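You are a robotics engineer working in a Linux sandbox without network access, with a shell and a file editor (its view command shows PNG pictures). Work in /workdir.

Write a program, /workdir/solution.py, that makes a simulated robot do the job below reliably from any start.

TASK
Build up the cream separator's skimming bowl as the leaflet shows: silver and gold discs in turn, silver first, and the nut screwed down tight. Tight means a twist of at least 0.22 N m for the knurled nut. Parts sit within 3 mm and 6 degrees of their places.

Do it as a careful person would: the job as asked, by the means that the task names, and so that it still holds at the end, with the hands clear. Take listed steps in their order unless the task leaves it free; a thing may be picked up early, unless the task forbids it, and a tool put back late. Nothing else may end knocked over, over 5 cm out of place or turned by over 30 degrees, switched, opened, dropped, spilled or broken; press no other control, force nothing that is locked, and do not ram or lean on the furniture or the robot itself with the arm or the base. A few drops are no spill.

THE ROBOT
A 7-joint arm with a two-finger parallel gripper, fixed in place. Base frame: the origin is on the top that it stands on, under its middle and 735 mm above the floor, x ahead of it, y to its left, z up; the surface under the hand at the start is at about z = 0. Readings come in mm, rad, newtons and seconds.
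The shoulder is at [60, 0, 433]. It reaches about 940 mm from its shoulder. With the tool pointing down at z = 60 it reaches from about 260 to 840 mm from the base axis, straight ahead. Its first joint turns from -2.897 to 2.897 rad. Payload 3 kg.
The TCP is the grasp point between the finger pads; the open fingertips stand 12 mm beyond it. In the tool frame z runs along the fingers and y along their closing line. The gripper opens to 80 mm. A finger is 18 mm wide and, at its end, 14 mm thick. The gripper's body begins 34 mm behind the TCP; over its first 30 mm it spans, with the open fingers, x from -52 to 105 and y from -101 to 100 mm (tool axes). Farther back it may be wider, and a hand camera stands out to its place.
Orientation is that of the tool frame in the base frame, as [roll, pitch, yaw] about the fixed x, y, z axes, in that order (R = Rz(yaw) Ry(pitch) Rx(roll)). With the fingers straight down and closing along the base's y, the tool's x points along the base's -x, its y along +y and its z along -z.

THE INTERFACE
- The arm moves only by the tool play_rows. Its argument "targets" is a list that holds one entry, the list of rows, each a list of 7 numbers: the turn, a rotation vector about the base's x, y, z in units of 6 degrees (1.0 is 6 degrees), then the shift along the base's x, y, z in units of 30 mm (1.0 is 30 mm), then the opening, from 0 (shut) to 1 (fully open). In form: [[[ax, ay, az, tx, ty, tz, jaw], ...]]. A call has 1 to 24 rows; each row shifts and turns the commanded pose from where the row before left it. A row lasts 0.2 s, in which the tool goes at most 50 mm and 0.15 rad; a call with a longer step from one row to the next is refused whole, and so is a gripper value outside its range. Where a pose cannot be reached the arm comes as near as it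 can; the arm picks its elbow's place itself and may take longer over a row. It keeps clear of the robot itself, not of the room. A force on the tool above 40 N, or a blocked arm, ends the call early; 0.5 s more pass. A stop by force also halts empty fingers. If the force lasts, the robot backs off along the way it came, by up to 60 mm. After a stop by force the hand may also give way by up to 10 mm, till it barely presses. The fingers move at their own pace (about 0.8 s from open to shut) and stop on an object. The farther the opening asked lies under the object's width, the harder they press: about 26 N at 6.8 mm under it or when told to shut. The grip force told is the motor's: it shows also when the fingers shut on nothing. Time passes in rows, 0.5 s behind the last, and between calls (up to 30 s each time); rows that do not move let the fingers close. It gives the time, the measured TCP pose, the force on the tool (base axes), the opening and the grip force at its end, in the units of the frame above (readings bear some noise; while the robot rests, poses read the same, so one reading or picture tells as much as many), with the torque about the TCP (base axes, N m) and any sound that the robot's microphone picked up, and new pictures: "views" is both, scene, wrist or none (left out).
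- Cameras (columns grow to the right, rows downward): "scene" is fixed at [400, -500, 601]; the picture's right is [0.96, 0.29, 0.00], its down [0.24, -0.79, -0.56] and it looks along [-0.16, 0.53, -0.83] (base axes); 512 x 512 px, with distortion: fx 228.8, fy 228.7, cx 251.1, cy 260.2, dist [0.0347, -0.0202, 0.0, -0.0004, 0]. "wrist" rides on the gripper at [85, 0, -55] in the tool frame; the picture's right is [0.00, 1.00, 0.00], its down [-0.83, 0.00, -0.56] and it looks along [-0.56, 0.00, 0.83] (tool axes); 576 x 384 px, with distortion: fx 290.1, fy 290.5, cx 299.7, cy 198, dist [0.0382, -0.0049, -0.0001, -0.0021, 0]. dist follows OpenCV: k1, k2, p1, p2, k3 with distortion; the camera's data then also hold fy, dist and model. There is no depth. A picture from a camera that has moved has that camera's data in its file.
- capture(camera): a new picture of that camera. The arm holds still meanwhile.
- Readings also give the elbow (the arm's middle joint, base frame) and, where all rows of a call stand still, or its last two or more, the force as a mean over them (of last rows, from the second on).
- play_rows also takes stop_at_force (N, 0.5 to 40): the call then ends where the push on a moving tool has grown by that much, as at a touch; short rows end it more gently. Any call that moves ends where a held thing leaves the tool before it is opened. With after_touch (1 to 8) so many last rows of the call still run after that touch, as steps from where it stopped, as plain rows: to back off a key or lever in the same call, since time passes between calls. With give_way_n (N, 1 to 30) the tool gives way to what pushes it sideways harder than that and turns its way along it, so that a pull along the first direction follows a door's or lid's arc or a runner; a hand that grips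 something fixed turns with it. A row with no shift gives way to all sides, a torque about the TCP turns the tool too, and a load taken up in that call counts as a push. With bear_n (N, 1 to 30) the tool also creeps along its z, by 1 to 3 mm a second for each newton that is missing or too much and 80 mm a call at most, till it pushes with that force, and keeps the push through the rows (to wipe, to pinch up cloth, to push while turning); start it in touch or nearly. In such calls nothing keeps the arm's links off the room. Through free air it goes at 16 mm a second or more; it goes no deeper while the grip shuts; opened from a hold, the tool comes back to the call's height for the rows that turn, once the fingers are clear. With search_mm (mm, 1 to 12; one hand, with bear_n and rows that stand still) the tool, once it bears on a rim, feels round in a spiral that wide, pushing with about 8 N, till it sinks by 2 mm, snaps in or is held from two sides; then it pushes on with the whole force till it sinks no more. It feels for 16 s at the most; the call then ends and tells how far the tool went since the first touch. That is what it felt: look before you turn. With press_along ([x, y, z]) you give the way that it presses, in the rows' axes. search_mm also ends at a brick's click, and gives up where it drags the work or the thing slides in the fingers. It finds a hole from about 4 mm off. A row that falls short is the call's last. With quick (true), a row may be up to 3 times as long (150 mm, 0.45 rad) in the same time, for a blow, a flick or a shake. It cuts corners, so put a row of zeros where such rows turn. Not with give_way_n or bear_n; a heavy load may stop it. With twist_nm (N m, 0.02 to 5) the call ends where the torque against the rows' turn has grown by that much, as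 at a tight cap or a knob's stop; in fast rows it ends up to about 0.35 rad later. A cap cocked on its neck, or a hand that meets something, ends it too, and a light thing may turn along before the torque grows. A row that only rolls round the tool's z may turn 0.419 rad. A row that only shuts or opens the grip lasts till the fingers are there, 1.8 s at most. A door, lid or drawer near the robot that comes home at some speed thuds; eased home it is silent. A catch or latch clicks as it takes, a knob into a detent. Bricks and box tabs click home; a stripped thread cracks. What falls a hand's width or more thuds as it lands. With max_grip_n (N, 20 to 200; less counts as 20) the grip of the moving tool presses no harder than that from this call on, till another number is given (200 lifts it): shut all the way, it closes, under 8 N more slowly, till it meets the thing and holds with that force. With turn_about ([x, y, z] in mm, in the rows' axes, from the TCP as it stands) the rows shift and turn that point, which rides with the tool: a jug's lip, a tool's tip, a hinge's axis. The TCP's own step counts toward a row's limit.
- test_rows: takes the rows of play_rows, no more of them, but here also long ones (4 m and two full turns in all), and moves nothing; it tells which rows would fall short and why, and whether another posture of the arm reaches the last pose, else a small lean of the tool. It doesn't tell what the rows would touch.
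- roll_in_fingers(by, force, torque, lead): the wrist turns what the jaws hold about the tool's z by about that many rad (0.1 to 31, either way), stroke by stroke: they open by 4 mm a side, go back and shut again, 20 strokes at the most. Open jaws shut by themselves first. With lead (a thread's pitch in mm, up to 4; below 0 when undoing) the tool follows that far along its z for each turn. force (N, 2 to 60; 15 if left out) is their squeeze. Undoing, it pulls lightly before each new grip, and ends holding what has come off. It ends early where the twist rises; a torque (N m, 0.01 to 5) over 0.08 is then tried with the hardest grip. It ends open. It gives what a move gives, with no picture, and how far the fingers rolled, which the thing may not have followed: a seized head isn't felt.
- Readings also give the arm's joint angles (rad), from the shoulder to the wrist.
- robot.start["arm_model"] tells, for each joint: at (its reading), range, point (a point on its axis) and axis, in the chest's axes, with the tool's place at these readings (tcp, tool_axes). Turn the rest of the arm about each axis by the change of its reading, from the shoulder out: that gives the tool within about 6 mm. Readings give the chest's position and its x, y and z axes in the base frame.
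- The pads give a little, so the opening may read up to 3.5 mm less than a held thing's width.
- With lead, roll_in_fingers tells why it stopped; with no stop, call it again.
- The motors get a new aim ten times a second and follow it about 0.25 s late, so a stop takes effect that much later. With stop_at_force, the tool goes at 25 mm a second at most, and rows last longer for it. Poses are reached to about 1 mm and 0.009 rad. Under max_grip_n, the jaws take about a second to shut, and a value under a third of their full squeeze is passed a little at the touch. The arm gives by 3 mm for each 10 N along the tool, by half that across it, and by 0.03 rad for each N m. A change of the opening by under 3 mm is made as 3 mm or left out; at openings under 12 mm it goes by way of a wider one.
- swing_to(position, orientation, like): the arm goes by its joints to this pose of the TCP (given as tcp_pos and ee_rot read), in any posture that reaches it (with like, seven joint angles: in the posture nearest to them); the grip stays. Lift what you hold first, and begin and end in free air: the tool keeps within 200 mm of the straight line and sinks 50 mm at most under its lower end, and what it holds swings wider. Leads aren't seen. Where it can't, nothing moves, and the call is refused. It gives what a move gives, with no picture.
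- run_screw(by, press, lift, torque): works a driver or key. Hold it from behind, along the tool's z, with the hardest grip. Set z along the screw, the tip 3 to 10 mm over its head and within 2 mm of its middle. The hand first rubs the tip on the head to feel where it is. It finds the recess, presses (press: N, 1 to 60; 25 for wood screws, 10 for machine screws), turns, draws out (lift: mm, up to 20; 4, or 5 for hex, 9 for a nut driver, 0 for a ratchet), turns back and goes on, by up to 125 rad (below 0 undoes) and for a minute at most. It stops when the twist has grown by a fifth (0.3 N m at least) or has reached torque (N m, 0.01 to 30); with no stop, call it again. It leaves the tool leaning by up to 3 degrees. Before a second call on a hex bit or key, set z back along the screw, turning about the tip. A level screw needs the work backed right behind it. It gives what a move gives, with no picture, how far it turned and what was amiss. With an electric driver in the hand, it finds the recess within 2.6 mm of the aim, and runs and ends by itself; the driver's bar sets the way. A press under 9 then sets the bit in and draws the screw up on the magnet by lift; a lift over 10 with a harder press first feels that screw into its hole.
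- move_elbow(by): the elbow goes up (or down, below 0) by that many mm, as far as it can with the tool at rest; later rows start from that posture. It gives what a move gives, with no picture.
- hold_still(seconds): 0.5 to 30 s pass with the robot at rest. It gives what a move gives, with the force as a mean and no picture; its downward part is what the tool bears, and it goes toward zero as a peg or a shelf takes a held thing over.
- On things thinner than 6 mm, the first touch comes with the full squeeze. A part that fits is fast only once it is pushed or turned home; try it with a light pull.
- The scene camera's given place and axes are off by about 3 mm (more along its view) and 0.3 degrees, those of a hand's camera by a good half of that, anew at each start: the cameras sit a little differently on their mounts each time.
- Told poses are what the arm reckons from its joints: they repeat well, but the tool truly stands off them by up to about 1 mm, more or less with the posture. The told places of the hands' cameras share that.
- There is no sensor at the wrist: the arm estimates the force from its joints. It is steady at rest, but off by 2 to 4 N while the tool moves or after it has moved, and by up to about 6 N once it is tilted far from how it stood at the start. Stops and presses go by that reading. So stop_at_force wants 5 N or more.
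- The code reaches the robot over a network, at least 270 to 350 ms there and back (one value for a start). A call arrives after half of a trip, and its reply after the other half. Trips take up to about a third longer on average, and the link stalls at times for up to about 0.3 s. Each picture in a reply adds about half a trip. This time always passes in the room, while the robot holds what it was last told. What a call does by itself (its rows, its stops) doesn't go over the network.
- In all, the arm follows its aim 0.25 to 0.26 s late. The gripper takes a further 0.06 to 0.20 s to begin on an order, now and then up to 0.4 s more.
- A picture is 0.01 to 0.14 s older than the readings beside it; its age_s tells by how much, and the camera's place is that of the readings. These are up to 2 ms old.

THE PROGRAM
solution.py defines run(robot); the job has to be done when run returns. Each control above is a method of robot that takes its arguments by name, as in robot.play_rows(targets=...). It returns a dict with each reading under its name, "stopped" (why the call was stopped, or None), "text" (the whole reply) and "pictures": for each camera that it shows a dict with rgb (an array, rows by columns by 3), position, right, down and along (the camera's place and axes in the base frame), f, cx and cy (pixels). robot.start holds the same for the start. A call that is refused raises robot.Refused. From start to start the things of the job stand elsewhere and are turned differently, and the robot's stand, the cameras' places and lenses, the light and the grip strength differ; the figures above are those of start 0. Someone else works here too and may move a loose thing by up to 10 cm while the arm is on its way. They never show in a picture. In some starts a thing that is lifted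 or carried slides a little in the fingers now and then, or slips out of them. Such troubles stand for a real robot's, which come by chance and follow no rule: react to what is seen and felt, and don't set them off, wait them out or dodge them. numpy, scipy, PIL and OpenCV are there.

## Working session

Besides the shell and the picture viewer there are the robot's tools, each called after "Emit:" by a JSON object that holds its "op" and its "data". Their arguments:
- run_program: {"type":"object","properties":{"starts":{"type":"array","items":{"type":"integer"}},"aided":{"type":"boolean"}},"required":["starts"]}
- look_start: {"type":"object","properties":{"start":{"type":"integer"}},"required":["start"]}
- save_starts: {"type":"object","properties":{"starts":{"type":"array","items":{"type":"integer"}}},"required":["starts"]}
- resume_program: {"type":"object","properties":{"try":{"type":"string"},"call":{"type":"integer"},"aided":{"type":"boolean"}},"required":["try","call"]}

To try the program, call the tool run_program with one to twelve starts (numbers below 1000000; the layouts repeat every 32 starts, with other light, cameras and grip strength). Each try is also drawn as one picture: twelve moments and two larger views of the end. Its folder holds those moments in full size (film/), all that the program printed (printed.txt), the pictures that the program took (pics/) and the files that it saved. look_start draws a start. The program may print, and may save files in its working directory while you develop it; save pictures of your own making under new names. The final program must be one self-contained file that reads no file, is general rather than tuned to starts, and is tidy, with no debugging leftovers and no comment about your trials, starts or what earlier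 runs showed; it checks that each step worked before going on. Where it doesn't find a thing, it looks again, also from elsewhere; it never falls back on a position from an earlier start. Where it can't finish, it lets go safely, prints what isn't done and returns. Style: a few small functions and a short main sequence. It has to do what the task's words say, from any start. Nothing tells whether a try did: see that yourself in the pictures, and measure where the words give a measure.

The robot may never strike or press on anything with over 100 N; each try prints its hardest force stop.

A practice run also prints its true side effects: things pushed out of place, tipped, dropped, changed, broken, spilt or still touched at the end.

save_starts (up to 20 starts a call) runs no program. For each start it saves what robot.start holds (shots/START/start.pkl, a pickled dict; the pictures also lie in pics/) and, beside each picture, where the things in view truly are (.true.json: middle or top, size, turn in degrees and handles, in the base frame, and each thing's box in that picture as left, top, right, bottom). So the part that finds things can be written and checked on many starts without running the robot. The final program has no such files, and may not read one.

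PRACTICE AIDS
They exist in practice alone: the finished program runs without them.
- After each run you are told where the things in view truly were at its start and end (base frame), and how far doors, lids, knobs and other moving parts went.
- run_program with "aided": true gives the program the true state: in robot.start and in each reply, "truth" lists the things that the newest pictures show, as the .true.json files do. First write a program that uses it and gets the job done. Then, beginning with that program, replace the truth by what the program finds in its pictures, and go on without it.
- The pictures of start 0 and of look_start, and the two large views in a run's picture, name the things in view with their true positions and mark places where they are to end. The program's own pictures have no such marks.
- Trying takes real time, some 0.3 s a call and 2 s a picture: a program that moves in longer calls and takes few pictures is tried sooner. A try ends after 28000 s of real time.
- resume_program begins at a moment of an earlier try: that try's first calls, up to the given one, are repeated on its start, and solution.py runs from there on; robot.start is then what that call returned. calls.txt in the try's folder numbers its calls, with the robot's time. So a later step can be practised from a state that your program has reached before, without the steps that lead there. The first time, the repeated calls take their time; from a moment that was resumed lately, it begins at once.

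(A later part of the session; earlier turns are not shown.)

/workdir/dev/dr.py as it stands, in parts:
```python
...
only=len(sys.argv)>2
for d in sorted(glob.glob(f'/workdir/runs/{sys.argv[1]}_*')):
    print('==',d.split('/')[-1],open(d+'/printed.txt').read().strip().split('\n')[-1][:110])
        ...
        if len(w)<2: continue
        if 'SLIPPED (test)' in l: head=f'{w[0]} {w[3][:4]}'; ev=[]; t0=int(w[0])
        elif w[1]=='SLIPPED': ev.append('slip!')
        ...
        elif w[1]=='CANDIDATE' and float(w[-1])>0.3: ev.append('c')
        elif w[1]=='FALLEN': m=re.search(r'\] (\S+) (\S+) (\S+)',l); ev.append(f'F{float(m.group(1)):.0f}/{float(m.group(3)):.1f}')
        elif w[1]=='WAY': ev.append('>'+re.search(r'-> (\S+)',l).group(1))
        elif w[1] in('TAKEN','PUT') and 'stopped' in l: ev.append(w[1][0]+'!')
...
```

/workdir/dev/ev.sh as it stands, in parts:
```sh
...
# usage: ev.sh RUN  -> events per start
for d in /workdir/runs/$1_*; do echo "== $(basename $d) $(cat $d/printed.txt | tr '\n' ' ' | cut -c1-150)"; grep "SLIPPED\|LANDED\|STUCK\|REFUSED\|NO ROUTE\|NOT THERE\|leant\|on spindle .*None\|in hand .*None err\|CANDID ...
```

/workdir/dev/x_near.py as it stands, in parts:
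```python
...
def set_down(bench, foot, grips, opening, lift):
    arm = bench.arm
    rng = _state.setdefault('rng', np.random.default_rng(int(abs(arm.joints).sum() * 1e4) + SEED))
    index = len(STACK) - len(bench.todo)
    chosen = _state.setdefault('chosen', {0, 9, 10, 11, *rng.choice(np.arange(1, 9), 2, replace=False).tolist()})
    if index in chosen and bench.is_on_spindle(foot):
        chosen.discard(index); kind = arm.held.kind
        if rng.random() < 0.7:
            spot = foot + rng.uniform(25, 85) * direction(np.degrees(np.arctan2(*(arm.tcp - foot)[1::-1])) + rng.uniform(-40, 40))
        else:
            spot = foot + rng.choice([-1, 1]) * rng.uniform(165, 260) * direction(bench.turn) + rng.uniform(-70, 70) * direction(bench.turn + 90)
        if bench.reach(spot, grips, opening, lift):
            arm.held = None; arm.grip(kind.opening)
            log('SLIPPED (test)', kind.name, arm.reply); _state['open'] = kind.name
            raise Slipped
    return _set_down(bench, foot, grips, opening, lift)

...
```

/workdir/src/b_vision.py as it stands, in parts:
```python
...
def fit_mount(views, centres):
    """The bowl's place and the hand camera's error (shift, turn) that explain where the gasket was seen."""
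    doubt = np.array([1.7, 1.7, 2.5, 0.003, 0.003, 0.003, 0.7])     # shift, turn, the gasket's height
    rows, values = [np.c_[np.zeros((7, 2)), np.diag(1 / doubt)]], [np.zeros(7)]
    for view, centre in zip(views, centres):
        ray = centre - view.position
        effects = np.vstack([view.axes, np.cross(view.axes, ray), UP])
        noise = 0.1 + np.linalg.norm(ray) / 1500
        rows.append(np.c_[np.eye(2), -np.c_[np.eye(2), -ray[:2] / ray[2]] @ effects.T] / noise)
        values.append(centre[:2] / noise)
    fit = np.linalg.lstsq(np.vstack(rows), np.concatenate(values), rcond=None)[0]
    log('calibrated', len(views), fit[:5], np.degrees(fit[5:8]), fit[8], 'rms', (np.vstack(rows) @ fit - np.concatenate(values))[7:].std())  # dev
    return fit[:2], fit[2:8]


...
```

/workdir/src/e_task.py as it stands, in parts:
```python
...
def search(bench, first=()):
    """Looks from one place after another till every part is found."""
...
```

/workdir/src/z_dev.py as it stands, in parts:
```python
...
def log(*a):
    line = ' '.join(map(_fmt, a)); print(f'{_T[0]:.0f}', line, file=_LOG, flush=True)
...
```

Emit:
{"op": "run_program", "data": {"starts": [200,201,202,203,204,205,206,207], "aided": true}}

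```text
start 200: the program ran to its end; ended at 1190 s after 387 calls; force stops 0; side effects: none; picture: runs/042_start200/film.png
truly, at the start (base frame, mm): milk distributor middle [142.0, 499.0, 32.0], turned 52.0 degrees; silver disc middle [285.0, 675.0, 36.0], turned -90.0 degrees; silver disc middle [375.0, 675.0, 36.0], turned -90.0 degrees; silver disc middle [285.0, 585.0, 36.0], turned -90.0 degrees; silver disc middle [375.0, 585.0, 36.0], turned -90.0 degrees; gold disc middle [285.0, 175.0, 36.0], turned -90.0 degrees; gold disc middle [375.0, 175.0, 36.0], turned -90.0 degrees; gold disc middle [285.0, 85.0, 36.0], turned -90.0 degrees; gold disc middle [375.0, 85.0, 36.0], turned -90.0 degrees; top disc middle [90.0, 336.0, 16.0], turned -174.0 degrees; bowl hood middle [218.0, 313.0, 38.0], turned -2.0 degrees; knurled nut middle [208.0, 398.0, 9.0], turned 51.0 degrees; skimming bowl leaflet middle [552.0, 273.0, 133.0], turned -88.0 degrees; bowl bottom middle [330.0, 380.0, 66.0], turned -90.0 degrees
truly, at the end (base frame, mm): 
Stopped: a silver disc is not to be found, or cannot be stood up. Not done: silver disc, gold disc, top disc, hood, nut, tightening
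end t 1189.4

start 201: the program ran to its end; ended at 520 s after 144 calls; force stops 0; side effects: none; picture: runs/042_start201/film.png
truly, at the start (base frame, mm): milk distributor middle [354.0, 61.0, 32.0], turned 166.0 degrees; silver disc middle [679.0, 276.0, 36.0], turned -135.0 degrees; silver disc middle [742.0, 212.0, 36.0], turned -135.0 degrees; silver disc middle [615.0, 212.0, 36.0], turned -135.0 degrees; silver disc middle [679.0, 149.0, 36.0], turned -135.0 degrees; gold disc middle [325.0, -78.0, 36.0], turned -135.0 degrees; gold disc middle [389.0, -141.0, 36.0], turned -135.0 degrees; gold disc middle [262.0, -141.0, 36.0], turned -135.0 degrees; gold disc middle [325.0, -205.0, 36.0], turned -135.0 degrees; top disc middle [422.0, 174.0, 16.0], turned -30.0 degrees; bowl hood middle [422.0, -49.0, 38.0], turned -55.0 degrees; knurled nut middle [604.0, 114.0, 9.0], turned -47.0 degrees; bowl bottom middle [502.0, 35.0, 66.0], turned -135.0 degrees; skimming bowl leaflet middle [707.0, -61.0, 133.0], turned -142.0 degrees
truly, at the end (base frame, mm): milk distributor middle [702.0, 233.0, 30.0], turned 137.0 degrees; silver disc middle [678.0, 275.0, 36.0], turned -136.0 degrees; silver disc middle [742.0, 212.0, 36.0], turned -135.0 degrees; silver disc middle [614.0, 212.0, 36.0], turned -123.0 degrees; silver disc middle [679.0, 148.0, 36.0], turned -135.0 degrees; gold disc middle [325.0, -78.0, 36.0], turned -135.0 degrees; gold disc middle [389.0, -141.0, 36.0], turned -135.0 degrees; gold disc middle [262.0, -141.0, 36.0], turned -135.0 degrees; gold disc middle [325.0, -205.0, 36.0], turned -135.0 degrees; top disc middle [422.0, 174.0, 16.0], turned -30.0 degrees; bowl hood middle [422.0, -49.0, 38.0], turned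 -55.0 degrees; knurled nut middle [604.0, 114.0, 9.0], turned -47.0 degrees
Stopped: a distributor is not to be found, or cannot be stood up. Not done: distributor, silver disc, gold disc, silver disc, gold disc, silver disc, gold disc, silver disc, gold disc, top disc, hood, nut, tightening
end t 519.7

start 202: the program ran to its end; ended at 1036 s after 461 calls; force stops 0; side effects: none; picture: runs/042_start202/film.png
truly, at the start (base frame, mm): milk distributor middle [338.0, 583.0, 32.0], turned -16.0 degrees; silver disc middle [185.0, 775.0, 36.0], turned -90.0 degrees; silver disc middle [275.0, 775.0, 36.0], turned -90.0 degrees; silver disc middle [185.0, 685.0, 36.0], turned -90.0 degrees; silver disc middle [275.0, 685.0, 36.0], turned -90.0 degrees; gold disc middle [185.0, 275.0, 36.0], turned -90.0 degrees; gold disc middle [275.0, 275.0, 36.0], turned -90.0 degrees; gold disc middle [185.0, 185.0, 36.0], turned -90.0 degrees; gold disc middle [275.0, 185.0, 36.0], turned -90.0 degrees; top disc middle [91.0, 551.0, 16.0], turned 148.0 degrees; bowl hood middle [89.0, 444.0, 38.0], turned 114.0 degrees; knurled nut middle [263.0, 364.0, 9.0], turned 29.0 degrees; bowl bottom middle [230.0, 480.0, 66.0], turned -90.0 degrees; skimming bowl leaflet middle [521.0, 589.0, 133.0], turned -101.0 degrees
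truly, at the end (base frame, mm): bowl hood middle [230.0, 480.0, 70.0], turned 106.0 degrees; knurled nut middle [230.0, 480.0, 127.0], turned 146.0 degrees; bowl bottom middle [230.0, 480.0, 66.0], turned -90.0 degrees; skimming bowl leaflet middle [521.0, 589.0, 133.0], turned -101.0 degrees
The bowl is built up and its nut is tight.
end t 1036.1

start 203: the program ran to its end; ended at 1080 s after 474 calls; force stops 0; side effects: none; picture: runs/042_start203/film.png
truly, at the start (base frame, mm): milk distributor middle [408.0, 383.0, 32.0], turned 83.0 degrees; silver disc middle [285.0, 775.0, 36.0], turned -90.0 degrees; silver disc middle [375.0, 775.0, 36.0], turned -90.0 degrees; silver disc middle [285.0, 685.0, 36.0], turned -90.0 degrees; silver disc middle [375.0, 685.0, 36.0], turned -90.0 degrees; gold disc middle [285.0, 275.0, 36.0], turned -90.0 degrees; gold disc middle [375.0, 275.0, 36.0], turned -90.0 degrees; gold disc middle [285.0, 185.0, 36.0], turned -90.0 degrees; gold disc middle [375.0, 185.0, 36.0], turned -90.0 degrees; top disc middle [196.0, 527.0, 16.0], turned -108.0 degrees; bowl hood middle [125.0, 788.0, 38.0], turned 129.0 degrees; knurled nut middle [432.0, 83.0, 9.0], turned 110.0 degrees; bowl bottom middle [330.0, 480.0, 66.0], turned -90.0 degrees; skimming bowl leaflet middle [646.0, 372.0, 133.0], turned -86.0 degrees
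truly, at the end (base frame, mm): bowl hood middle [331.0, 479.0, 70.0], turned 102.0 degrees; knurled nut middle [330.0, 480.0, 127.0], turned 31.0 degrees; bowl bottom middle [330.0, 480.0, 66.0], turned -90.0 degrees; skimming bowl leaflet middle [649.0, 373.0, 133.0], turned -85.0 degrees
The bowl is built up and its nut is tight.
end t 1079.6

start 204: the program ran to its end; ended at 533 s after 176 calls; force stops 0; side effects: none; picture: runs/042_start204/film.png
truly, at the start (base frame, mm): milk distributor middle [104.0, 467.0, 32.0], turned -138.0 degrees; silver disc middle [285.0, 725.0, 36.0], turned -90.0 degrees; silver disc middle [375.0, 725.0, 36.0], turned -90.0 degrees; silver disc middle [285.0, 635.0, 36.0], turned -90.0 degrees; silver disc middle [375.0, 635.0, 36.0], turned -90.0 degrees; gold disc middle [285.0, 225.0, 36.0], turned -90.0 degrees; gold disc middle [375.0, 225.0, 36.0], turned -90.0 degrees; gold disc middle [285.0, 135.0, 36.0], turned -90.0 degrees; gold disc middle [375.0, 135.0, 36.0], turned -90.0 degrees; top disc middle [458.0, 362.0, 16.0], turned 87.0 degrees; bowl hood middle [177.0, 609.0, 38.0], turned -92.0 degrees; knurled nut middle [223.0, 321.0, 9.0], turned -48.0 degrees; skimming bowl leaflet middle [631.0, 363.0, 133.0], turned -90.0 degrees; bowl bottom middle [330.0, 430.0, 66.0], turned -90.0 degrees
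truly, at the end (base frame, mm): milk distributor middle [330.0, 430.0, 64.0], turned -61.0 degrees; silver disc middle [285.0, 725.0, 36.0], turned -90.0 degrees; silver disc middle [375.0, 725.0, 36.0], turned -90.0 degrees; silver disc middle [286.0, 636.0, 36.0], turned -100.0 degrees; silver disc middle [280.0, 623.0, 38.0], turned -1.0 degrees; gold disc middle [285.0, 226.0, 36.0], turned -52.0 degrees; gold disc middle [375.0, 225.0, 36.0], turned -90.0 degrees; gold disc middle [285.0, 135.0, 36.0], turned -90.0 degrees; gold disc middle [375.0, 135.0, 36.0], turned -90.0 degrees; top disc middle [458.0, 362.0, 16.0], turned 87.0 degrees; bowl hood middle [177.0, 609.0, 38.0], turned -92.0 degrees; knurled nut middle [223.0, 321.0, 9.0], turned -48.0 degrees; washing soda tin middle [670.0, -170.0, 65.0], turned -90.0 degrees
Stopped: a silver disc is not to be found, or cannot be stood up. Not done: silver disc, gold disc, silver disc, gold disc, silver disc, gold disc, silver disc, gold disc, top disc, hood, nut, tightening
end t 532.3

start 205: the program ran to its end; ended at 978 s after 332 calls; force stops 0; side effects: none; picture: runs/042_start205/film.png
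truly, at the start (base frame, mm): milk distributor middle [498.0, 665.0, 32.0], turned 149.0 degrees; silver disc middle [235.0, 675.0, 36.0], turned -90.0 degrees; silver disc middle [325.0, 675.0, 36.0], turned -90.0 degrees; silver disc middle [235.0, 585.0, 36.0], turned -90.0 degrees; silver disc middle [325.0, 585.0, 36.0], turned -90.0 degrees; gold disc middle [235.0, 175.0, 36.0], turned -90.0 degrees; gold disc middle [325.0, 175.0, 36.0], turned -90.0 degrees; gold disc middle [235.0, 85.0, 36.0], turned -90.0 degrees; gold disc middle [325.0, 85.0, 36.0], turned -90.0 degrees; top disc middle [183.0, 493.0, 16.0], turned -77.0 degrees; bowl hood middle [431.0, 433.0, 38.0], turned 145.0 degrees; knurled nut middle [411.0, 76.0, 9.0], turned -3.0 degrees; skimming bowl leaflet middle [601.0, 341.0, 133.0], turned -91.0 degrees; bowl bottom middle [280.0, 380.0, 66.0], turned -90.0 degrees
truly, at the end (base frame, mm): 
Stopped: a silver disc is not to be found, or cannot be stood up. Not done: silver disc, gold disc, silver disc, gold disc, top disc, hood, nut, tightening
end t 978.1

start 206: the program ran to its end; ended at 822 s after 374 calls; force stops 0; side effects: none; picture: runs/042_start206/film.png
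truly, at the start (base frame, mm): milk distributor middle [5.0, 390.0, 32.0], turned -85.0 degrees; silver disc middle [185.0, 775.0, 36.0], turned -90.0 degrees; silver disc middle [275.0, 775.0, 36.0], turned -90.0 degrees; silver disc middle [185.0, 685.0, 36.0], turned -90.0 degrees; silver disc middle [275.0, 685.0, 36.0], turned -90.0 degrees; gold disc middle [185.0, 275.0, 36.0], turned -90.0 degrees; gold disc middle [275.0, 275.0, 36.0], turned -90.0 degrees; gold disc middle [185.0, 185.0, 36.0], turned -90.0 degrees; gold disc middle [275.0, 185.0, 36.0], turned -90.0 degrees; top disc middle [229.0, 591.0, 16.0], turned -106.0 degrees; bowl hood middle [83.0, 620.0, 38.0], turned 56.0 degrees; knurled nut middle [112.0, 499.0, 9.0], turned 12.0 degrees; skimming bowl leaflet middle [464.0, 382.0, 133.0], turned -89.0 degrees; bowl bottom middle [230.0, 480.0, 66.0], turned -90.0 degrees
truly, at the end (base frame, mm): milk distributor middle [230.0, 480.0, 64.0], turned -116.0 degrees; gold disc middle [230.0, 480.0, 72.0], turned -88.0 degrees; top disc middle [519.0, 825.0, 16.0], turned 147.0 degrees; bowl hood middle [83.0, 620.0, 38.0], turned 56.0 degrees; knurled nut middle [112.0, 499.0, 9.0], turned 12.0 degrees; bowl bottom middle [230.0, 480.0, 66.0], turned -90.0 degrees
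Stopped: the top disc could not be brought to its seat. Not done: top disc, hood, nut, tightening
end t 822.1

start 207: the program ran to its end; ended at 1086 s after 472 calls; force stops 0; side effects: none; picture: runs/042_start207/film.png
truly, at the start (base frame, mm): milk distributor middle [462.0, 9.0, 32.0], turned -46.0 degrees; silver disc middle [276.0, 42.0, 36.0], turned 45.0 degrees; silver disc middle [212.0, 106.0, 36.0], turned 45.0 degrees; silver disc middle [339.0, 106.0, 36.0], turned 45.0 degrees; silver disc middle [276.0, 170.0, 36.0], turned 45.0 degrees; gold disc middle [629.0, 396.0, 36.0], turned 45.0 degrees; gold disc middle [566.0, 459.0, 36.0], turned 45.0 degrees; gold disc middle [693.0, 459.0, 36.0], turned 45.0 degrees; gold disc middle [629.0, 523.0, 36.0], turned 45.0 degrees; top disc middle [555.0, 138.0, 16.0], turned -95.0 degrees; bowl hood middle [184.0, 230.0, 38.0], turned -60.0 degrees; knurled nut middle [597.0, 297.0, 9.0], turned -98.0 degrees
truly, at the end (base frame, mm): bowl hood middle [453.0, 283.0, 70.0], turned -152.0 degrees; knurled nut middle [509.0, 289.0, 32.0], turned -98.0 degrees; bowl bottom middle [453.0, 283.0, 66.0], turned 45.0 degrees; skimming bowl leaflet middle [354.0, 564.0, 133.0], turned 34.0 degrees
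Stopped: the nut could not be brought to its seat. Not done: nut, tightening
end t 1086.1
```

```bash
cd /workdir; cat > dev/dn.py <<'EOF'
# usage: dn.py RUN [all] -> one line per forced drop (x_near.py)
import sys,glob,re
for d in sorted(glob.glob(f'/workdir/runs/{sys.argv[1]}_*')):
    print('==',d.split('/')[-1],open(d+'/printed.txt').read().split('. Not')[0].split('\n')[0][:70])
    ev=[]; head=''; t0=0; bowl=None
    def show(res,t):
        s=[]
        for e in ev:
            if not s or s[-1]!=e: s.append(e)
        if res!='ok' or s or len(sys.argv)>2: print(' ',head,' '.join(s)[:110],'=>',res,t-t0,'s')
    for l in open(d+'/log.txt'):
        w=l.split()
        if len(w)<2: continue
        if w[1]=='calibrated': bowl=[float(w[3][1:]),float(w[4])]
        if 'SLIPPED (test)' in l: head=f'{w[0]} {w[3][:4]}'; ev=[]; t0=int(w[0]); first=True
        elif not head: continue
        elif w[1]=='SLIPPED': ev.append('slip!')
        elif w[1]=='LANDED' and first:
            first=False
            for m in re.finditer(r'\(\((\S+) (\S+) (\S+)\) (\d+)',l.replace('(((','((')):
                x,y,z,t=map(float,m.groups()); r=((x-bowl[0])**2+(y-bowl[1])**2)**.5
                if not(t==0 and (z==36 or r<4 and 'silv' in head or r<4 and 'gold' in head)): head+=f' ({x:.0f},{y:.0f},{z:.0f}) r{r:.0f} t{t:.0f}'
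        elif w[1] in('FALLEN','ASKEW'): m=re.search(r'\] (\S+) (\S+) (\S+)',l); ev.append(f'{w[1][0]}{float(m[1]):.0f}/{float(m[3]):.2f}')
        elif w[1]=='WAY': ev.append('>'+re.search(r'-> (\S+)',l)[1])
        elif w[1] in('TAKEN','PUT') and 'stopped' in l: ev.append(w[1][0]+'!')
        elif w[1]=='NOT': ev.append('nt')
        elif w[1]=='STUCK': ev.append('stuck')
        elif 'passed its limit' in l and w[1]=='.': ev.append('40N')
        elif w[1]=='RESULT': show('ok',int(w[0])); head=''
    if head: show('FAIL',int(w[0]))
EOF
python dev/dn.py 042; grep -c "RESULT ok" runs/042_*/log.txt | cut -d: -f2 | tr '\n' ' '
```

```text
== 042_start200 Stopped: a silver disc is not to be found, or cannot be stood up
  236 gold (326,235,10) r145 t180 F180/0.78 >55 => ok 128 s
  470 silv F180/0.13 A12/0.16 F180/0.13 A48/0.18 F0/0.00 A36/0.14 F180/0.01 A48/0.15 F180/0.02 A24/0.14 F180/0.10 A24/0.1 => FAIL 719 s
== 042_start201 Stopped: a distributor is not to be found, or cannot be stood up
  85 dist (702,233,30) r282 t105 F105/0.02 A48/0.37 F105/0.02 A12/0.36 F105/0.03 A36/0.30 F0/0.07 A48/0.14 F105/0.02 A12/0.24 F105/0.01 A24/0.2 => FAIL 435 s
== 042_start202 The bowl is built up and its nut is tight.
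  476 gold F180/0.65 >180 F180/0.85 >55 => ok 203 s
  702 top (51,539,20) r188 t116 F115/0.98 >30 => ok 115 s
  902 nut (242,360,9) r120 t180 F180/0.82 >90 P! => ok 132 s
== 042_start203 The bowl is built up and its nut is tight.
  86 dist (507,199,18) r332 t105 F105/0.62 A24/0.19 >15 => ok 129 s
  350 silv (316,348,10) r132 t180 F180/0.82 >55 => ok 123 s
  742 top (297,532,38) r62 t34 F180/0.06 A36/0.56 >0 => ok 122 s
  951 nut (332,369,9) r110 t180 F180/0.84 >90 P! => ok 126 s
== 042_start204 Stopped: a silver disc is not to be found, or cannot be stood up
  105 dist (312,352,22) r81 t97 F105/0.42 A12/0.40 >35 => ok 141 s
  270 silv (280,623,38) r199 t40 F180/0.00 A12/0.45 => FAIL 262 s
== 042_start205 Stopped: a silver disc is not to be found, or cannot be stood up
  358 silv F180/0.00 A24/0.21 F0/0.00 A24/0.08 F0/0.00 A48/0.12 F0/0.00 A48/0.14 F180/0.01 A48/0.15 F180/0.01 A48/0.23 F1 => FAIL 620 s
== 042_start206 Stopped: the top disc could not be brought to its seat
  166 gold (183,335,10) r153 t180 F180/0.84 >55 => ok 128 s
  501 silv (296,575,10) r115 t180 F180/0.81 >62 slip! => ok 188 s
  748 top (519,825,16) r449 t0  => FAIL 74 s
== 042_start207 Stopped: the nut could not be brought to its seat
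  126 silv (436,7,10) r277 t180 F180/0.81 >55 => ok 126 s
  361 gold F180/0.82 >55 => ok 144 s
  690 top (745,166,16) r316 t180 F180/0.93 >115 F115/0.98 >30 => ok 202 s
  917 hood (463,426,34) r142 t113 F114/0.79 >27 P! => ok 122 s
  1060 nut (509,289,32) r57 t0  => FAIL 26 s
2 0 6 6 1 2 2 4 
```

```bash
cd /workdir; ls src; wc -l src/*; cat build.sh
```

```text
a_head.py
b_vision.py
c_arm.py
d_bench.py
e_task.py
z_dev.py
   78 src/a_head.py
  217 src/b_vision.py
  152 src/c_arm.py
  203 src/d_bench.py
  464 src/e_task.py
   33 src/z_dev.py
 1147 total
#!/bin/bash
# usage: build.sh [final]
cd /workdir
if [ "$1" = final ]; then cat src/[a-e]_*.py | grep -v '# dev$' > solution.py; else cat src/[a-e]_*.py src/z_dev.py $2 > solution.py; fi
python -m py_compile solution.py && wc -l solution.py
```

```bash
cd /workdir; ./build.sh final; wc -l solution.py; sed -n 1,520p solution.py
```

```text
1089 solution.py
1089 solution.py
"""Builds up the cream separator's skimming bowl and screws its nut down tight.

Lengths are in mm and places in the base frame. Every part is round and shows the
cameras a flat ring on its top, by which it is found, told apart and measured.

The robot maps the bench, then carries part after part onto the spindle and looks
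at each on its seat. What is moved or slips is found again, and stood up if it has
fallen over. Last, the nut is rolled down till it resists with the twist asked for.
"""
from collections import Counter
from contextlib import suppress
from dataclasses import dataclass, replace
from itertools import product

import cv2
import numpy as np
from scipy.ndimage import gaussian_filter1d, maximum_filter
from scipy.spatial.transform import Rotation as Rot


@dataclass(frozen=True)
class Kind:
    """The shape of a part, and the ways to hold it."""
    name: str
    colour: str
    ring: tuple         # inner and outer radius of the ring on top
    profile: tuple      # (radius, height) from the foot up
    width: float = 0    # where the fingers hold it
    grips: tuple = ()   # (tilt of the hand, axis ahead of the TCP, TCP above the foot)
    handle: tuple = ()  # width and height of the place to take it by when it has fallen over
    falls: tuple = ()   # leans at which it stays lying
    rights: tuple = ()  # leans from which it rocks back onto its foot

    @property
    def height(self):
        return self.profile[-1][1]

    @property
    def opening(self):
        return self.width + 15


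def neck_grips(height):
    """From straight above if there is room, else with the hand tilted."""
    return ((0, 0, height),) + tuple((tilt, 0, height + 2.5) for tilt in (15, -15, 30, 45, 52.5))


DISC_GRIPS = ((45, 5, 5), (37.5, 8, 4), (37.5, 9, 7), (30, 14, 5),  # on a peg
              (45, 5, 14), (52.5, 4, 13.5))                         # on the table
DISTRIBUTOR = Kind("distributor", "white", (8.1, 10.1), ((27, 0), (15, 20), (10.8, 20), (10.8, 64)),
                   21.6, neck_grips(60), (21.6, 40), (105,), (15, 35))
SILVER = Kind("silver disc", "white", (11.3, 15.5), ((29.3, 0), (23, 9), (15.5, 20)),
              57.3, DISC_GRIPS, (57.3, 0), (180,), (55, 62))
GOLD = replace(SILVER, name="gold disc", colour="yellow")
TOP_DISC = Kind("top disc", "red", (11.3, 15.5), ((29.3, 0), (15.5, 20), (15.5, 32.5)),
                29.1, neck_grips(34.5), (57.3, 0), (115, 180), (30, 42))
HOOD = Kind("hood", "white", (8.3, 20.2), ((35.5, 0), (35.5, 33), (24, 60), (20.2, 62), (20.2, 76)),
            40.5, neck_grips(74), (71, 18), (90, 114, 180), (15, 27))
NUT = Kind("nut", "yellow", (6.0, 16.5), ((11, 0), (11, 5.5), (16.7, 5.5), (16.7, 17)),
           32.7, neck_grips(15), (32.7, 7), (90, 180), (10, 25))
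GASKET = Kind("gasket", "rubber", (30.9, 35.7), ((35.7, 32),))

# The leaflet's order, with the height at which each part's foot comes to rest.
STACK = [(DISTRIBUTOR, 32), *(((SILVER, GOLD)[i % 2], 35 + 3.85 * i) for i in range(8)),
         (TOP_DISC, 66), (HOOD, 32), (NUT, 119)]
DISCS = SILVER, GOLD
SPINDLE_TOP, BOWL_RIM, NUT_SEAT = 124, 36, 108
PITCH, TWIST = 1.75, 0.3    # of the nut; 0.22 N m counts as tight
BOARD_DISTANCE, BOARD_TOP, PEG_SEAT = 250, 12, 26
UP = np.array([0.0, 0.0, 1.0])


class Trouble(Exception):
    """A step could not be done."""


class Slipped(Exception):
    """The part has left the fingers."""


# ---------------------------------------------------------------- seeing

TABLE, BLUE, WOOD, PAPER, OTHER = 1, 2, 3, 4, 5
RING_STEP = 1.25    # of the grids on which rings are sought


def direction(degrees):
    """Level unit vectors."""
    angle = np.radians(degrees)
    return np.stack([np.cos(angle), np.sin(angle), np.zeros_like(angle)], -1)


def plane_grid(centre, half, step):
    """Points of a level square round `centre`."""
    offsets = np.arange(-half, half + step / 2, step)
    x, y = np.meshgrid(offsets, offsets)
    return np.stack([x, y, 0 * x], -1) + centre


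def balanced(rgb):
    """The picture with its exposure and colour cast evened out on the green table."""
    r, g, b = np.moveaxis(rgb, -1, 0)
    green = rgb[(g > 1.22 * r) & (b > 0.95 * r) & (b < 1.15 * g) & (g > 25)]
    return rgb * np.float32([68, 102, 88] / np.median(green, 0)) if len(green) > 2000 else rgb


class View:
    """A picture that tells what it shows at points of the room."""

    def __init__(self, picture, mount_error=np.zeros(6)):
        self.picture, self.rgb = picture, balanced(picture["rgb"].astype(np.float32))
        told = np.array([picture[key] for key in ("right", "down", "along")], float)
        self.position = picture["position"] + mount_error[:3] @ told
        self.axes = Rot.from_rotvec(mount_error[3:] @ told).apply(told)
        r, g, b = np.moveaxis(cv2.blur(self.rgb, (2, 2), anchor=(0, 0)) + 3, -1, 0)
        self.labels = np.select(
            [(b > 1.3 * g) & (b > 1.6 * r), (g > 1.25 * r) & (g > b), (r > 1.08 * g) & (g > 1.17 * b),
             (r > 95) & (np.abs(r - b) < 0.25 * r)], [BLUE, TABLE, WOOD, PAPER], OTHER).astype(np.uint8)

    def to_camera(self, points):
        return (points - self.position) @ self.axes.T

    def to_room(self, points):
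        return points @ self.axes + self.position

    def pixels(self, points):
        camera = self.picture
        x, y, depth = np.moveaxis(self.to_camera(points), -1, 0)
        x, y = x / np.maximum(depth, 1), y / np.maximum(depth, 1)
        k1, k2, p1, p2, k3 = camera["dist"]
        r2 = x * x + y * y
        gain = 1 + r2 * (k1 + r2 * (k2 + r2 * k3))
        u = camera["f"] * (x * gain + 2 * p1 * x * y + p2 * (r2 + 2 * x * x)) + camera["cx"]
        v = camera["fy"] * (y * gain + 2 * p2 * x * y + p1 * (r2 + 2 * y * y)) + camera["cy"]
        return np.float32(np.where((depth < 10) | (r2 > 3), -9, [u, v]))

    def colours(self, points):
        """Colours at a table of points, NaN outside the picture."""
        return cv2.remap(self.rgb, *self.pixels(points), cv2.INTER_LINEAR, borderValue=(np.nan,) * 3)

    def surfaces(self, points):
        """Surface labels at a table of points, 0 outside the picture."""
        return cv2.remap(self.labels, *self.pixels(points), cv2.INTER_NEAREST)


def shade(rgb, colour):
    """How strongly a colour shows, as one value."""
    r, g, b = np.moveaxis(rgb, -1, 0)
    if colour == "white":
        return np.minimum(r, b)
    return rgb @ np.float32({"yellow": (0.5, 0.5, -0.6), "red": (1, 0, 0), "rubber": (2, -2, 0)}[colour])


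def has_colour(rgb, colour):
    r, g, b = np.moveaxis(rgb + 5, -1, 0)
    red = (g < 0.88 * r) & (b > 0.75 * g)
    return red if colour in ("red", "rubber") else ~red & (r > 0.75 * g) & ((b < 0.75 * g) == (colour == "yellow"))


@dataclass
class Ring:
    centre: np.ndarray  # at the height that was assumed
    seen: float         # share of its two edges that was found
    swell: float        # how much larger than expected it looks
    alike: bool         # right in colour and size

    def is_seen(self, share=0.7):
        return self.alike and self.seen > share

    def misfit(self, swell=0.15):
        return ((self.swell - swell) / 0.25) ** 2 - 8 * self.seen


def fit_ring(view, kind, guess):
    """Fits the two edges of a level ring that lies within a few mm of the guess."""
    centre, spokes, slide = np.array(guess, float), direction(np.arange(0, 360, 7.5)), np.arange(-3.5, 3.51, 0.1)
    pixel = np.linalg.norm(centre - view.position) / view.picture["f"]
    design = np.c_[np.tile(spokes[:, :2], (2, 1)), np.repeat(np.eye(2), len(spokes), 0)]
    play = 0.15 + 0.3 * pixel + np.repeat([0, 0.5 if kind in (HOOD, NUT) else 0], len(spokes))
    for reach in (3, 2, 1.5):
        points = centre + spokes[:, None] * np.add.outer(kind.ring, slide)[:, None, :, None]
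        values = shade(view.colours(points.reshape(-1, len(slide), 3)), kind.colour)
        slope = np.nan_to_num(gaussian_filter1d(values, 5 * pixel, axis=1, order=1, mode="nearest")) * 10 * pixel
        slope[len(spokes):] *= -1
        slope[:, np.abs(slide) > reach] = -99
        edge = slide[slope.argmax(1)]
        sharp = (slope.max(1) > 3) & (np.abs(edge) < reach - 0.15)
        miss = np.zeros(len(edge))
        for _ in range(8):
            weighted = design.T * sharp / (play * (1 + miss ** 2)) ** 2
            fit = np.linalg.solve(weighted @ design + np.eye(4), weighted @ edge)
            miss = (edge - design @ fit) / play
        centre[:2] += fit[:2]
    coloured = has_colour(view.colours(centre + spokes[None] * np.mean(kind.ring)), kind.colour).mean() > 0.5
    sized = abs(fit[2:].mean()) < 0.4 + 0.03 * kind.ring[1] and np.abs(fit[2:]).max() < 1.35
    seen = (sharp & (np.abs(miss) < 1)).reshape(2, -1).mean(1)
    return Ring(centre, seen.mean(), np.average(fit[2:], weights=seen ** 2 + 1e-6), coloured and sized)


def follow_ring(view, kind, guess, rises, swell=0.15):
    """The ring, though partly hidden, that lies at the guess or has moved from there by one of the rises."""
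    def misfit(ring):
        return ring.misfit(swell) + np.sum(((ring.centre - guess) / [1.2, 1.2, 10]) ** 2)

    rings = [fit_ring(view, kind, guess + rise * UP) for rise in rises]
    return min((ring for ring in rings if ring.is_seen(0.2)), key=misfit, default=None)


def ring_contrast(view, kind, grid, step=RING_STEP):
    """For each point of a flat grid, how much a ring of that kind round it stands out."""
    values = np.nan_to_num(shade(view.colours(grid), kind.colour))
    radius = np.linalg.norm(plane_grid(0, step * int((kind.ring[1] + 4) / step), step), axis=-1)
    ring = np.clip(np.minimum(radius - kind.ring[0], kind.ring[1] - radius) / step + 0.5, 0, 1)
    bands = np.abs(radius - kind.ring[0] + 2) < 1.5, np.abs(radius - kind.ring[1] - 2) < 1.5
    return np.minimum(*(cv2.filter2D(values, -1, ring / ring.sum() - band / band.sum()) for band in bands))


def find_rings(view, kind, middle, half, share=0.7):
    """The rings of that kind in a level square, of which that share is seen; the best first."""
    grid = plane_grid(middle, half, RING_STEP)
    score = ring_contrast(view, kind, grid)
    peaks = (score == maximum_filter(score, 9)) & (score > 5)
    rings = [fit_ring(view, kind, guess) for guess in grid[peaks][np.argsort(-score[peaks])[:25]]]
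    return sorted((ring for ring in rings if ring.is_seen(share)), key=Ring.misfit)


def fit_mount(views, centres):
    """The bowl's place and the hand camera's error (shift, turn) that explain where the gasket was seen."""
    doubt = np.array([1.7, 1.7, 2.5, 0.003, 0.003, 0.003, 0.7])     # shift, turn, the gasket's height
    rows, values = [np.c_[np.zeros((7, 2)), np.diag(1 / doubt)]], [np.zeros(7)]
    for view, centre in zip(views, centres):
        ray = centre - view.position
        effects = np.vstack([view.axes, np.cross(view.axes, ray), UP])
        noise = 0.1 + np.linalg.norm(ray) / 1500
        rows.append(np.c_[np.eye(2), -np.c_[np.eye(2), -ray[:2] / ray[2]] @ effects.T] / noise)
        values.append(centre[:2] / noise)
    fit = np.linalg.lstsq(np.vstack(rows), np.concatenate(values), rcond=None)[0]
    return fit[:2], fit[2:8]


def match(views, pattern, poses):
    """The pose (x, y, degrees) at which the views agree best with rows of (along, across, z, surface)."""
    along, across, z, surface = np.array(pattern, float).T[..., None]
    for spread in (8, 3, 0):
        x, y, turn = np.array(poses).T[..., None]
        points = np.stack([x, y, 0 * x], -1) + along * direction(turn) + across * direction(turn - 90) + z * UP
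        labels = np.array([view.surfaces(points) for view in views])
        score = (2.0 * (labels == surface.T) - (labels > 0)).mean(2).sum(0)
        best = poses[score.argmax()]
        poses = best + np.random.default_rng(0).normal(size=(1000, 3)) * [spread, spread, spread / 4]
    return best, score.max()


def find_row(views):
    """The bowl's blue holder and the way in which a wooden board lies on either side of it."""
    grid = plane_grid([200, 0, 15], 800, 12)
    blue = cv2.blur(np.float32(np.any([view.surfaces(grid) == BLUE for view in views], 0)), (9, 9))
    middles = grid[blue > 0.15][:, :2]
    pattern = [(a, c, 15, BLUE) for a in (-50, -42, 42, 50) for c in (-36, -24, 24, 36)]
    pattern += [(s * BOARD_DISTANCE + a, c, BOARD_TOP, WOOD)
                for s in (-1, 1) for d in (-62, -30, 30, 62) for a, c in ((d, 0), (0, d))]
    pattern += [(s * a, c, 0, TABLE) for s in (-1, 1) for a, c in ((85, 0), (0, 65), (250, 90), (250, -90))]
    fits = [match(views, pattern, [(x, y, turn) for x, y in middles[i:i + 500] for turn in range(0, 180, 4)])
            for i in range(0, len(middles), 500)]
    return max(fits, key=lambda fit: fit[1], default=(None, 0))


def find_leaflet(views, bowl, row_turn):
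    """The middle of the leaflet's lower edge, and its turn; it faces the row."""
    pattern = [(a, s * d, max(s * d, 0) * 2, PAPER if s > 0 else TABLE)
               for a in range(-200, 201, 40) for s in (-1, 1) for d in (3, 12)]
    pattern += [(e * (210 - s * d), z / 2, z, PAPER if s > 0 else TABLE)
                for e in (-1, 1) for z in (15, 60, 105, 150) for s in (-1, 1) for d in (4, 18)]
    poses = [(*(bowl + a * direction(turn) + c * direction(turn - 90))[:2], turn + skew)
             for turn in (row_turn, row_turn + 180) for a in range(-200, 201, 16)
             for c in range(90, 271, 9) for skew in range(-16, 17, 4)]
    return match(views, pattern, poses)


def find_wall(views, bowl, outward):
    """How far from the bowl the table is seen to reach on the leaflet's side."""
    reach, along = np.meshgrid(np.arange(250, 700, 5), np.arange(-650, 651, 10))
    points = bowl + reach[..., None] * outward + along[..., None] * np.cross(UP, outward)
    table = np.max([(view.surfaces(points) == TABLE).mean(0) for view in views], 0)
    return reach[0, np.argmax(np.r_[table[1:], 0] < 0.04)]


def find_tin(views, bowl):
    """The middle of the blue tin that stands apart from the work, if it is seen."""
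    grid = plane_grid(bowl + 50 * UP, 800, 10)
    labels = np.array([view.surfaces(grid) for view in views])
    blue = (labels == BLUE).any(0) & ~(labels == TABLE).any(0) & (np.linalg.norm(grid - bowl, axis=-1) > 450)
    density = cv2.blur(np.float32(blue), (9, 9))
    return grid.reshape(-1, 3)[density.argmax()] if density.max() > 0.3 else None


# ---------------------------------------------------------------- the arm

def orientation(heading, tilt):
    """Tool axes with the hand camera on the side `heading`, raised by `tilt` (degrees)."""
    angles = np.stack(np.broadcast_arrays(heading, -np.asarray(tilt), 180.0), -1)
    return Rot.from_euler("ZYX", angles, degrees=True).as_matrix()


class Kinematics:
    """The arm's geometry; every method takes a whole batch of postures or poses."""

    # Balls that cover the forearm: from the wrist along the 5th and the 6th joint's axis, and radius.
    FOREARM = np.array([(0, 0, 66), (0, 40, 62), (0, 80, 60), (-60, 85, 45), (-120, 70, 45), (-180, 40, 55),
                        (-240, 0, 68), (-320, 0, 75), (-385, 0, 75)], float)

    def __init__(self, start):
        model, chest = start["arm_model"], np.array(start["chest position"])
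        self.home, self.limits = np.array(model["at"]), np.array(model["range"])
        self.points, self.tcp = np.array(model["point"]) + chest, np.array(model["tcp"]) + chest
        self.axes = np.array(model["axis"]) / np.linalg.norm(model["axis"], axis=1, keepdims=True)
        self.tool = Rot.from_matrix(np.array(model["tool_axes"]).T).as_matrix()
        self.base = self.points[0] * [1, 1, 0]

    def forward(self, joints):
        """TCP, tool axes, and the point and axis of every joint."""
        turn, shift, points, axes = np.tile(np.eye(3), (len(joints), 1, 1)), np.zeros((len(joints), 3)), [], []
        for point, axis, angle in zip(self.points, self.axes, (joints - self.home).T):
            points.append(turn @ point + shift)
            axes.append(turn @ axis)
            turn = turn @ Rot.from_rotvec(angle[:, None] * axis).as_matrix()
            shift = points[-1] - turn @ point
        return turn @ self.tcp + shift, turn @ self.tool, np.stack(points, 1), np.stack(axes, 1)

    def balls(self, joints, outline):
        """Centres and radii of the balls that cover the hand and the forearm."""
        tcp, tool, points, axes = self.forward(joints)
        hand = tcp[:, None] + outline[:, :3] @ tool.transpose(0, 2, 1)
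        forearm = points[:, 5:6] + self.FOREARM[:, :2] @ axes[:, 4:6]
        return np.concatenate([hand, forearm], 1), np.r_[outline[:, 3], self.FOREARM[:, 2]]

    def inverse(self, tcp, tool, joints=None):
        """Elbow-up postures, and how far each is from the joints' limits (-1: out of reach)."""
        if joints is None:
            wrist = tcp - 200 * tool[:, :, 2] - self.base
            joints = np.tile([0, 0.4, 0, 1.9, 0, 0.8, 0], (len(tcp), 1))
            joints[:, 0] = np.arctan2(wrist[:, 1], wrist[:, 0])
            roll, middle = joints[:, 0] - np.arctan2(-tool[:, 0, 1], tool[:, 1, 1]), self.limits[6].mean()
            joints[:, 6] = (roll - middle + np.pi) % (2 * np.pi) + middle - np.pi
        for _ in range(30):
            at, tool_at, points, axes = self.forward(joints)
            error = np.hstack([(tcp - at) / 300, Rot.from_matrix(tool @ tool_at.transpose(0, 2, 1)).as_rotvec()])
            jacobian = np.concatenate([np.cross(axes, at[:, None] - points) / 300, axes], 2)
            jacobian[:, 2] = 0
            damped = jacobian @ jacobian.transpose(0, 2, 1) + 1e-4 * np.eye(7)
            step = np.linalg.solve(damped, jacobian @ error[..., None])[..., 0]
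            step *= np.minimum(1, 0.35 / (np.abs(step).max(1, keepdims=True) + 1e-9))
            joints = np.clip(joints + step, *self.limits.T)
            joints[:, 3] = np.maximum(joints[:, 3], 0.5)
        spare = np.minimum(joints - self.limits[:, 0], self.limits[:, 1] - joints).min(1)
        return joints, np.where(np.linalg.norm(error, axis=1) < 1e-3, spare, -1.0)


class Arm:
    """Sends orders to the robot, and keeps its latest readings and the pose that it aims at."""

    def __init__(self, robot):
        self.robot, self.model = robot, Kinematics(robot.start)
        self.opening, self.mount_error, self.held = 80, np.zeros(6), None
        self.note(robot.start)

    def note(self, reply, aim=None):
        """Takes in a reply and tells whether the call ran to its end."""
        self.reply, self.tcp, self.joints = reply, np.array(reply["tcp_pos"]), np.array(reply["joint angles"])
        self.tool, self.width = Rot.from_euler("xyz", reply["ee_rot"]).as_matrix(), reply["grip_width"]
        reached = aim and not reply["stopped"] and np.linalg.norm(aim[0] - self.tcp) < 4
        self.aim = aim if reached else (self.tcp, self.tool)
        if self.held and self.width < self.held.width - 8:
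            kind, self.held = self.held.kind, None
            self.grip(kind.opening)
            raise Slipped
        return not reply["stopped"]

    def move(self, tcp, tool=None, step=30, **options):
        """Goes in a straight line, and tells whether it got there."""
        start, turn = self.aim[0], Rot.from_matrix(np.eye(3) if tool is None else tool @ self.aim[1].T)
        count = int(np.ceil(max(1, np.linalg.norm(tcp - start) / step, turn.magnitude() / 0.12)))
        row = np.r_[turn.as_rotvec(degrees=True) / 6 / count, (tcp - start) / 30 / count, self.opening / 80].tolist()
        for first in range(0, count, 24):
            rows = [row] * min(24, count - first)
            share = len(rows) / count
            aim = self.aim[0] + share * (tcp - start), (turn ** share).as_matrix() @ self.aim[1]
            if not self.note(self.robot.play_rows(targets=[rows], **options), aim):
                return False
        return True

    def rise_to(self, z):
        if z > self.tcp[2] + 2:
            self.move(np.r_[self.aim[0][:2], z], step=15)

    def ease_to(self, tcp):
        """Goes down slowly, the last bit very slowly, stops at a light touch and tells whether it is there."""
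        way = self.aim[0] - tcp
        if way[2] < 10 or self.move(tcp + way * 8 / way[2], step=5, stop_at_force=8):
            self.move(tcp, step=1.4, stop_at_force=8)
        return self.tcp[2] < tcp[2] + 3

    def feel_in(self):
        """Bears down lightly and circles till the held part finds its way on."""
        rows = [[0] * 6 + [self.opening / 80]] * 3
        self.note(self.robot.play_rows(targets=[rows], bear_n=8, search_mm=4, press_along=[0, 0, -1]))

    def grip(self, opening):
        if opening != self.opening:
            self.opening = opening
            self.move(self.aim[0])

    def screw(self, twist, pitch):
        """Rolls what is between the fingers for a while, and tells whether it has come to resist with that twist."""
        self.note(self.robot.roll_in_fingers(by=31, force=15, torque=twist, lead=pitch))
        self.opening = self.width
        return "rose to the torque" in (self.reply["stopped"] or "")

    def swing(self, joints):
        """Goes to a posture, by halves if the whole way is refused, and tells whether it got there."""
        tcp, tool = (value[0] for value in self.model.forward(joints[None])[:2])
        angles = Rot.from_matrix(tool).as_euler("xyz")
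        try:
            reply = self.robot.swing_to(position=tcp.tolist(), orientation=angles.tolist(), like=joints.tolist())
        except self.robot.Refused:
            is_far = np.abs(joints - self.joints).max() > 1.5
            return is_far and self.swing((self.joints + joints) / 2) and self.swing(joints)
        return self.note(reply, (tcp, tool))

    def look(self):
        self.move(self.aim[0], views="wrist")
        return View(self.reply["pictures"]["wrist"], self.mount_error)

    def outline(self, opening=None):
        """Balls (x, y, z, radius) in tool axes that cover the hand, the wrist and what is held."""
        half = (max(self.width, self.opening) if opening is None else opening) / 2
        balls = [(x, s * (half + 7), z, 7) for s in (-1, 1) for x in (-3, 3) for z in (6, -2)]
        balls += [(0, s * (half + y), z, 11) for s in (-1, 1) for y, z in ((12, -14), (17, -28))]
        balls += [(x, y, -44, 10) for x in (-11, 11) for y in range(-91, 92, 14)]
        balls += [(0, y, -72, 26) for y in range(-78, 79, 26)]
        balls += [(-43, y, z, 11) for y in (-7, 7) for z in (-54, -75)] + [(88, 0, -66, 22), (55, 0, -88, 12)]
        balls += [(0, 0, -115, 45), (0, 0, -160, 52), (0, 0, -205, 58), (0, 0, -245, 52)]
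        return np.array(balls + (self.held.outline() if self.held and opening is None else []), float)


# ---------------------------------------------------------------- the bench

HEADINGS = np.arange(0, 360, 7.5)
HOVER, CLEAR = 95, 170      # how far above a part the hand comes down from; a height that clears the bowl
LOOK_CLOSE = (0, 0, CLEAR), (15, -20, CLEAR)    # given like grips
LOOK_DOWN = (25, 54, 300), (10, 50, 310), (40, 50, 290), (55, 110, 270)


def apart(a, b):
    """Level distance between places."""
    return np.linalg.norm(np.asarray(a)[..., :2] - b[:2], axis=-1)


@dataclass(eq=False)
class Part:
    """An upright part, placed by the middle of its ring."""
    kind: Kind
    top: np.ndarray

    @property
    def foot(self):
        return self.top - self.kind.height * UP

    def cylinders(self):
        """Upright cylinders (x, y, radius, top) that cover it."""
        x, y, foot = self.foot
        return [(x, y, radius, foot + z) for (radius, _), (_, z) in zip(self.kind.profile, self.kind.profile[1:])]


@dataclass
class Held:
    """What is in the fingers."""
    kind: Kind
    grip: tuple
    width: float
    origin: np.ndarray = None   # where its foot stood
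    top: np.ndarray = None      # middle of its ring, in camera axes
    ring: Ring = None           # as the camera saw it in the shut fingers, in camera axes

    def outline(self):
        tilt, ahead, height = self.grip
        spokes = direction(np.arange(0, 360, 36.0))
        rims = [(radius - 7) * spokes + [ahead, 0, z - height] for radius, z in self.kind.profile]
        return [(*point, 7) for point in np.vstack(rims) @ orientation(0, tilt)]


@dataclass
class Plan:
    """A pose of the hand at a part."""
    cost: float
    grip: tuple
    tcp: np.ndarray
    tool: np.ndarray
    above: np.ndarray   # posture from which the hand goes straight down to the pose


def block(middle, turn, half_length, half_width, low, high):
    """An upright block as rows (outward normal, offset)."""
    normals = np.vstack([direction(turn + np.array([0.0, 180, 90, 270])), UP, -UP])
    return np.c_[normals, normals @ [*middle[:2], 0] + [half_length, half_length, half_width, half_width, high, -low]]


def depth_outside(points, planes):
    return (points @ planes[:, :3].T - planes[:, 3]).max(-1)


class Bench:
    """Where everything stands, and how the arm gets about between it."""

    def __init__(self, arm, views, todo):
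        self.arm, self.parts, self.todo = arm, [], todo
        self.posts = [(*arm.model.base[:2], 80, 520), (-170, 172, 30, 1200)]    # the robot's column and mast
        self.dead_ends, self.misses = [], []    # postures that did not work, places where a pick failed
        self.map_fixtures(views)
```

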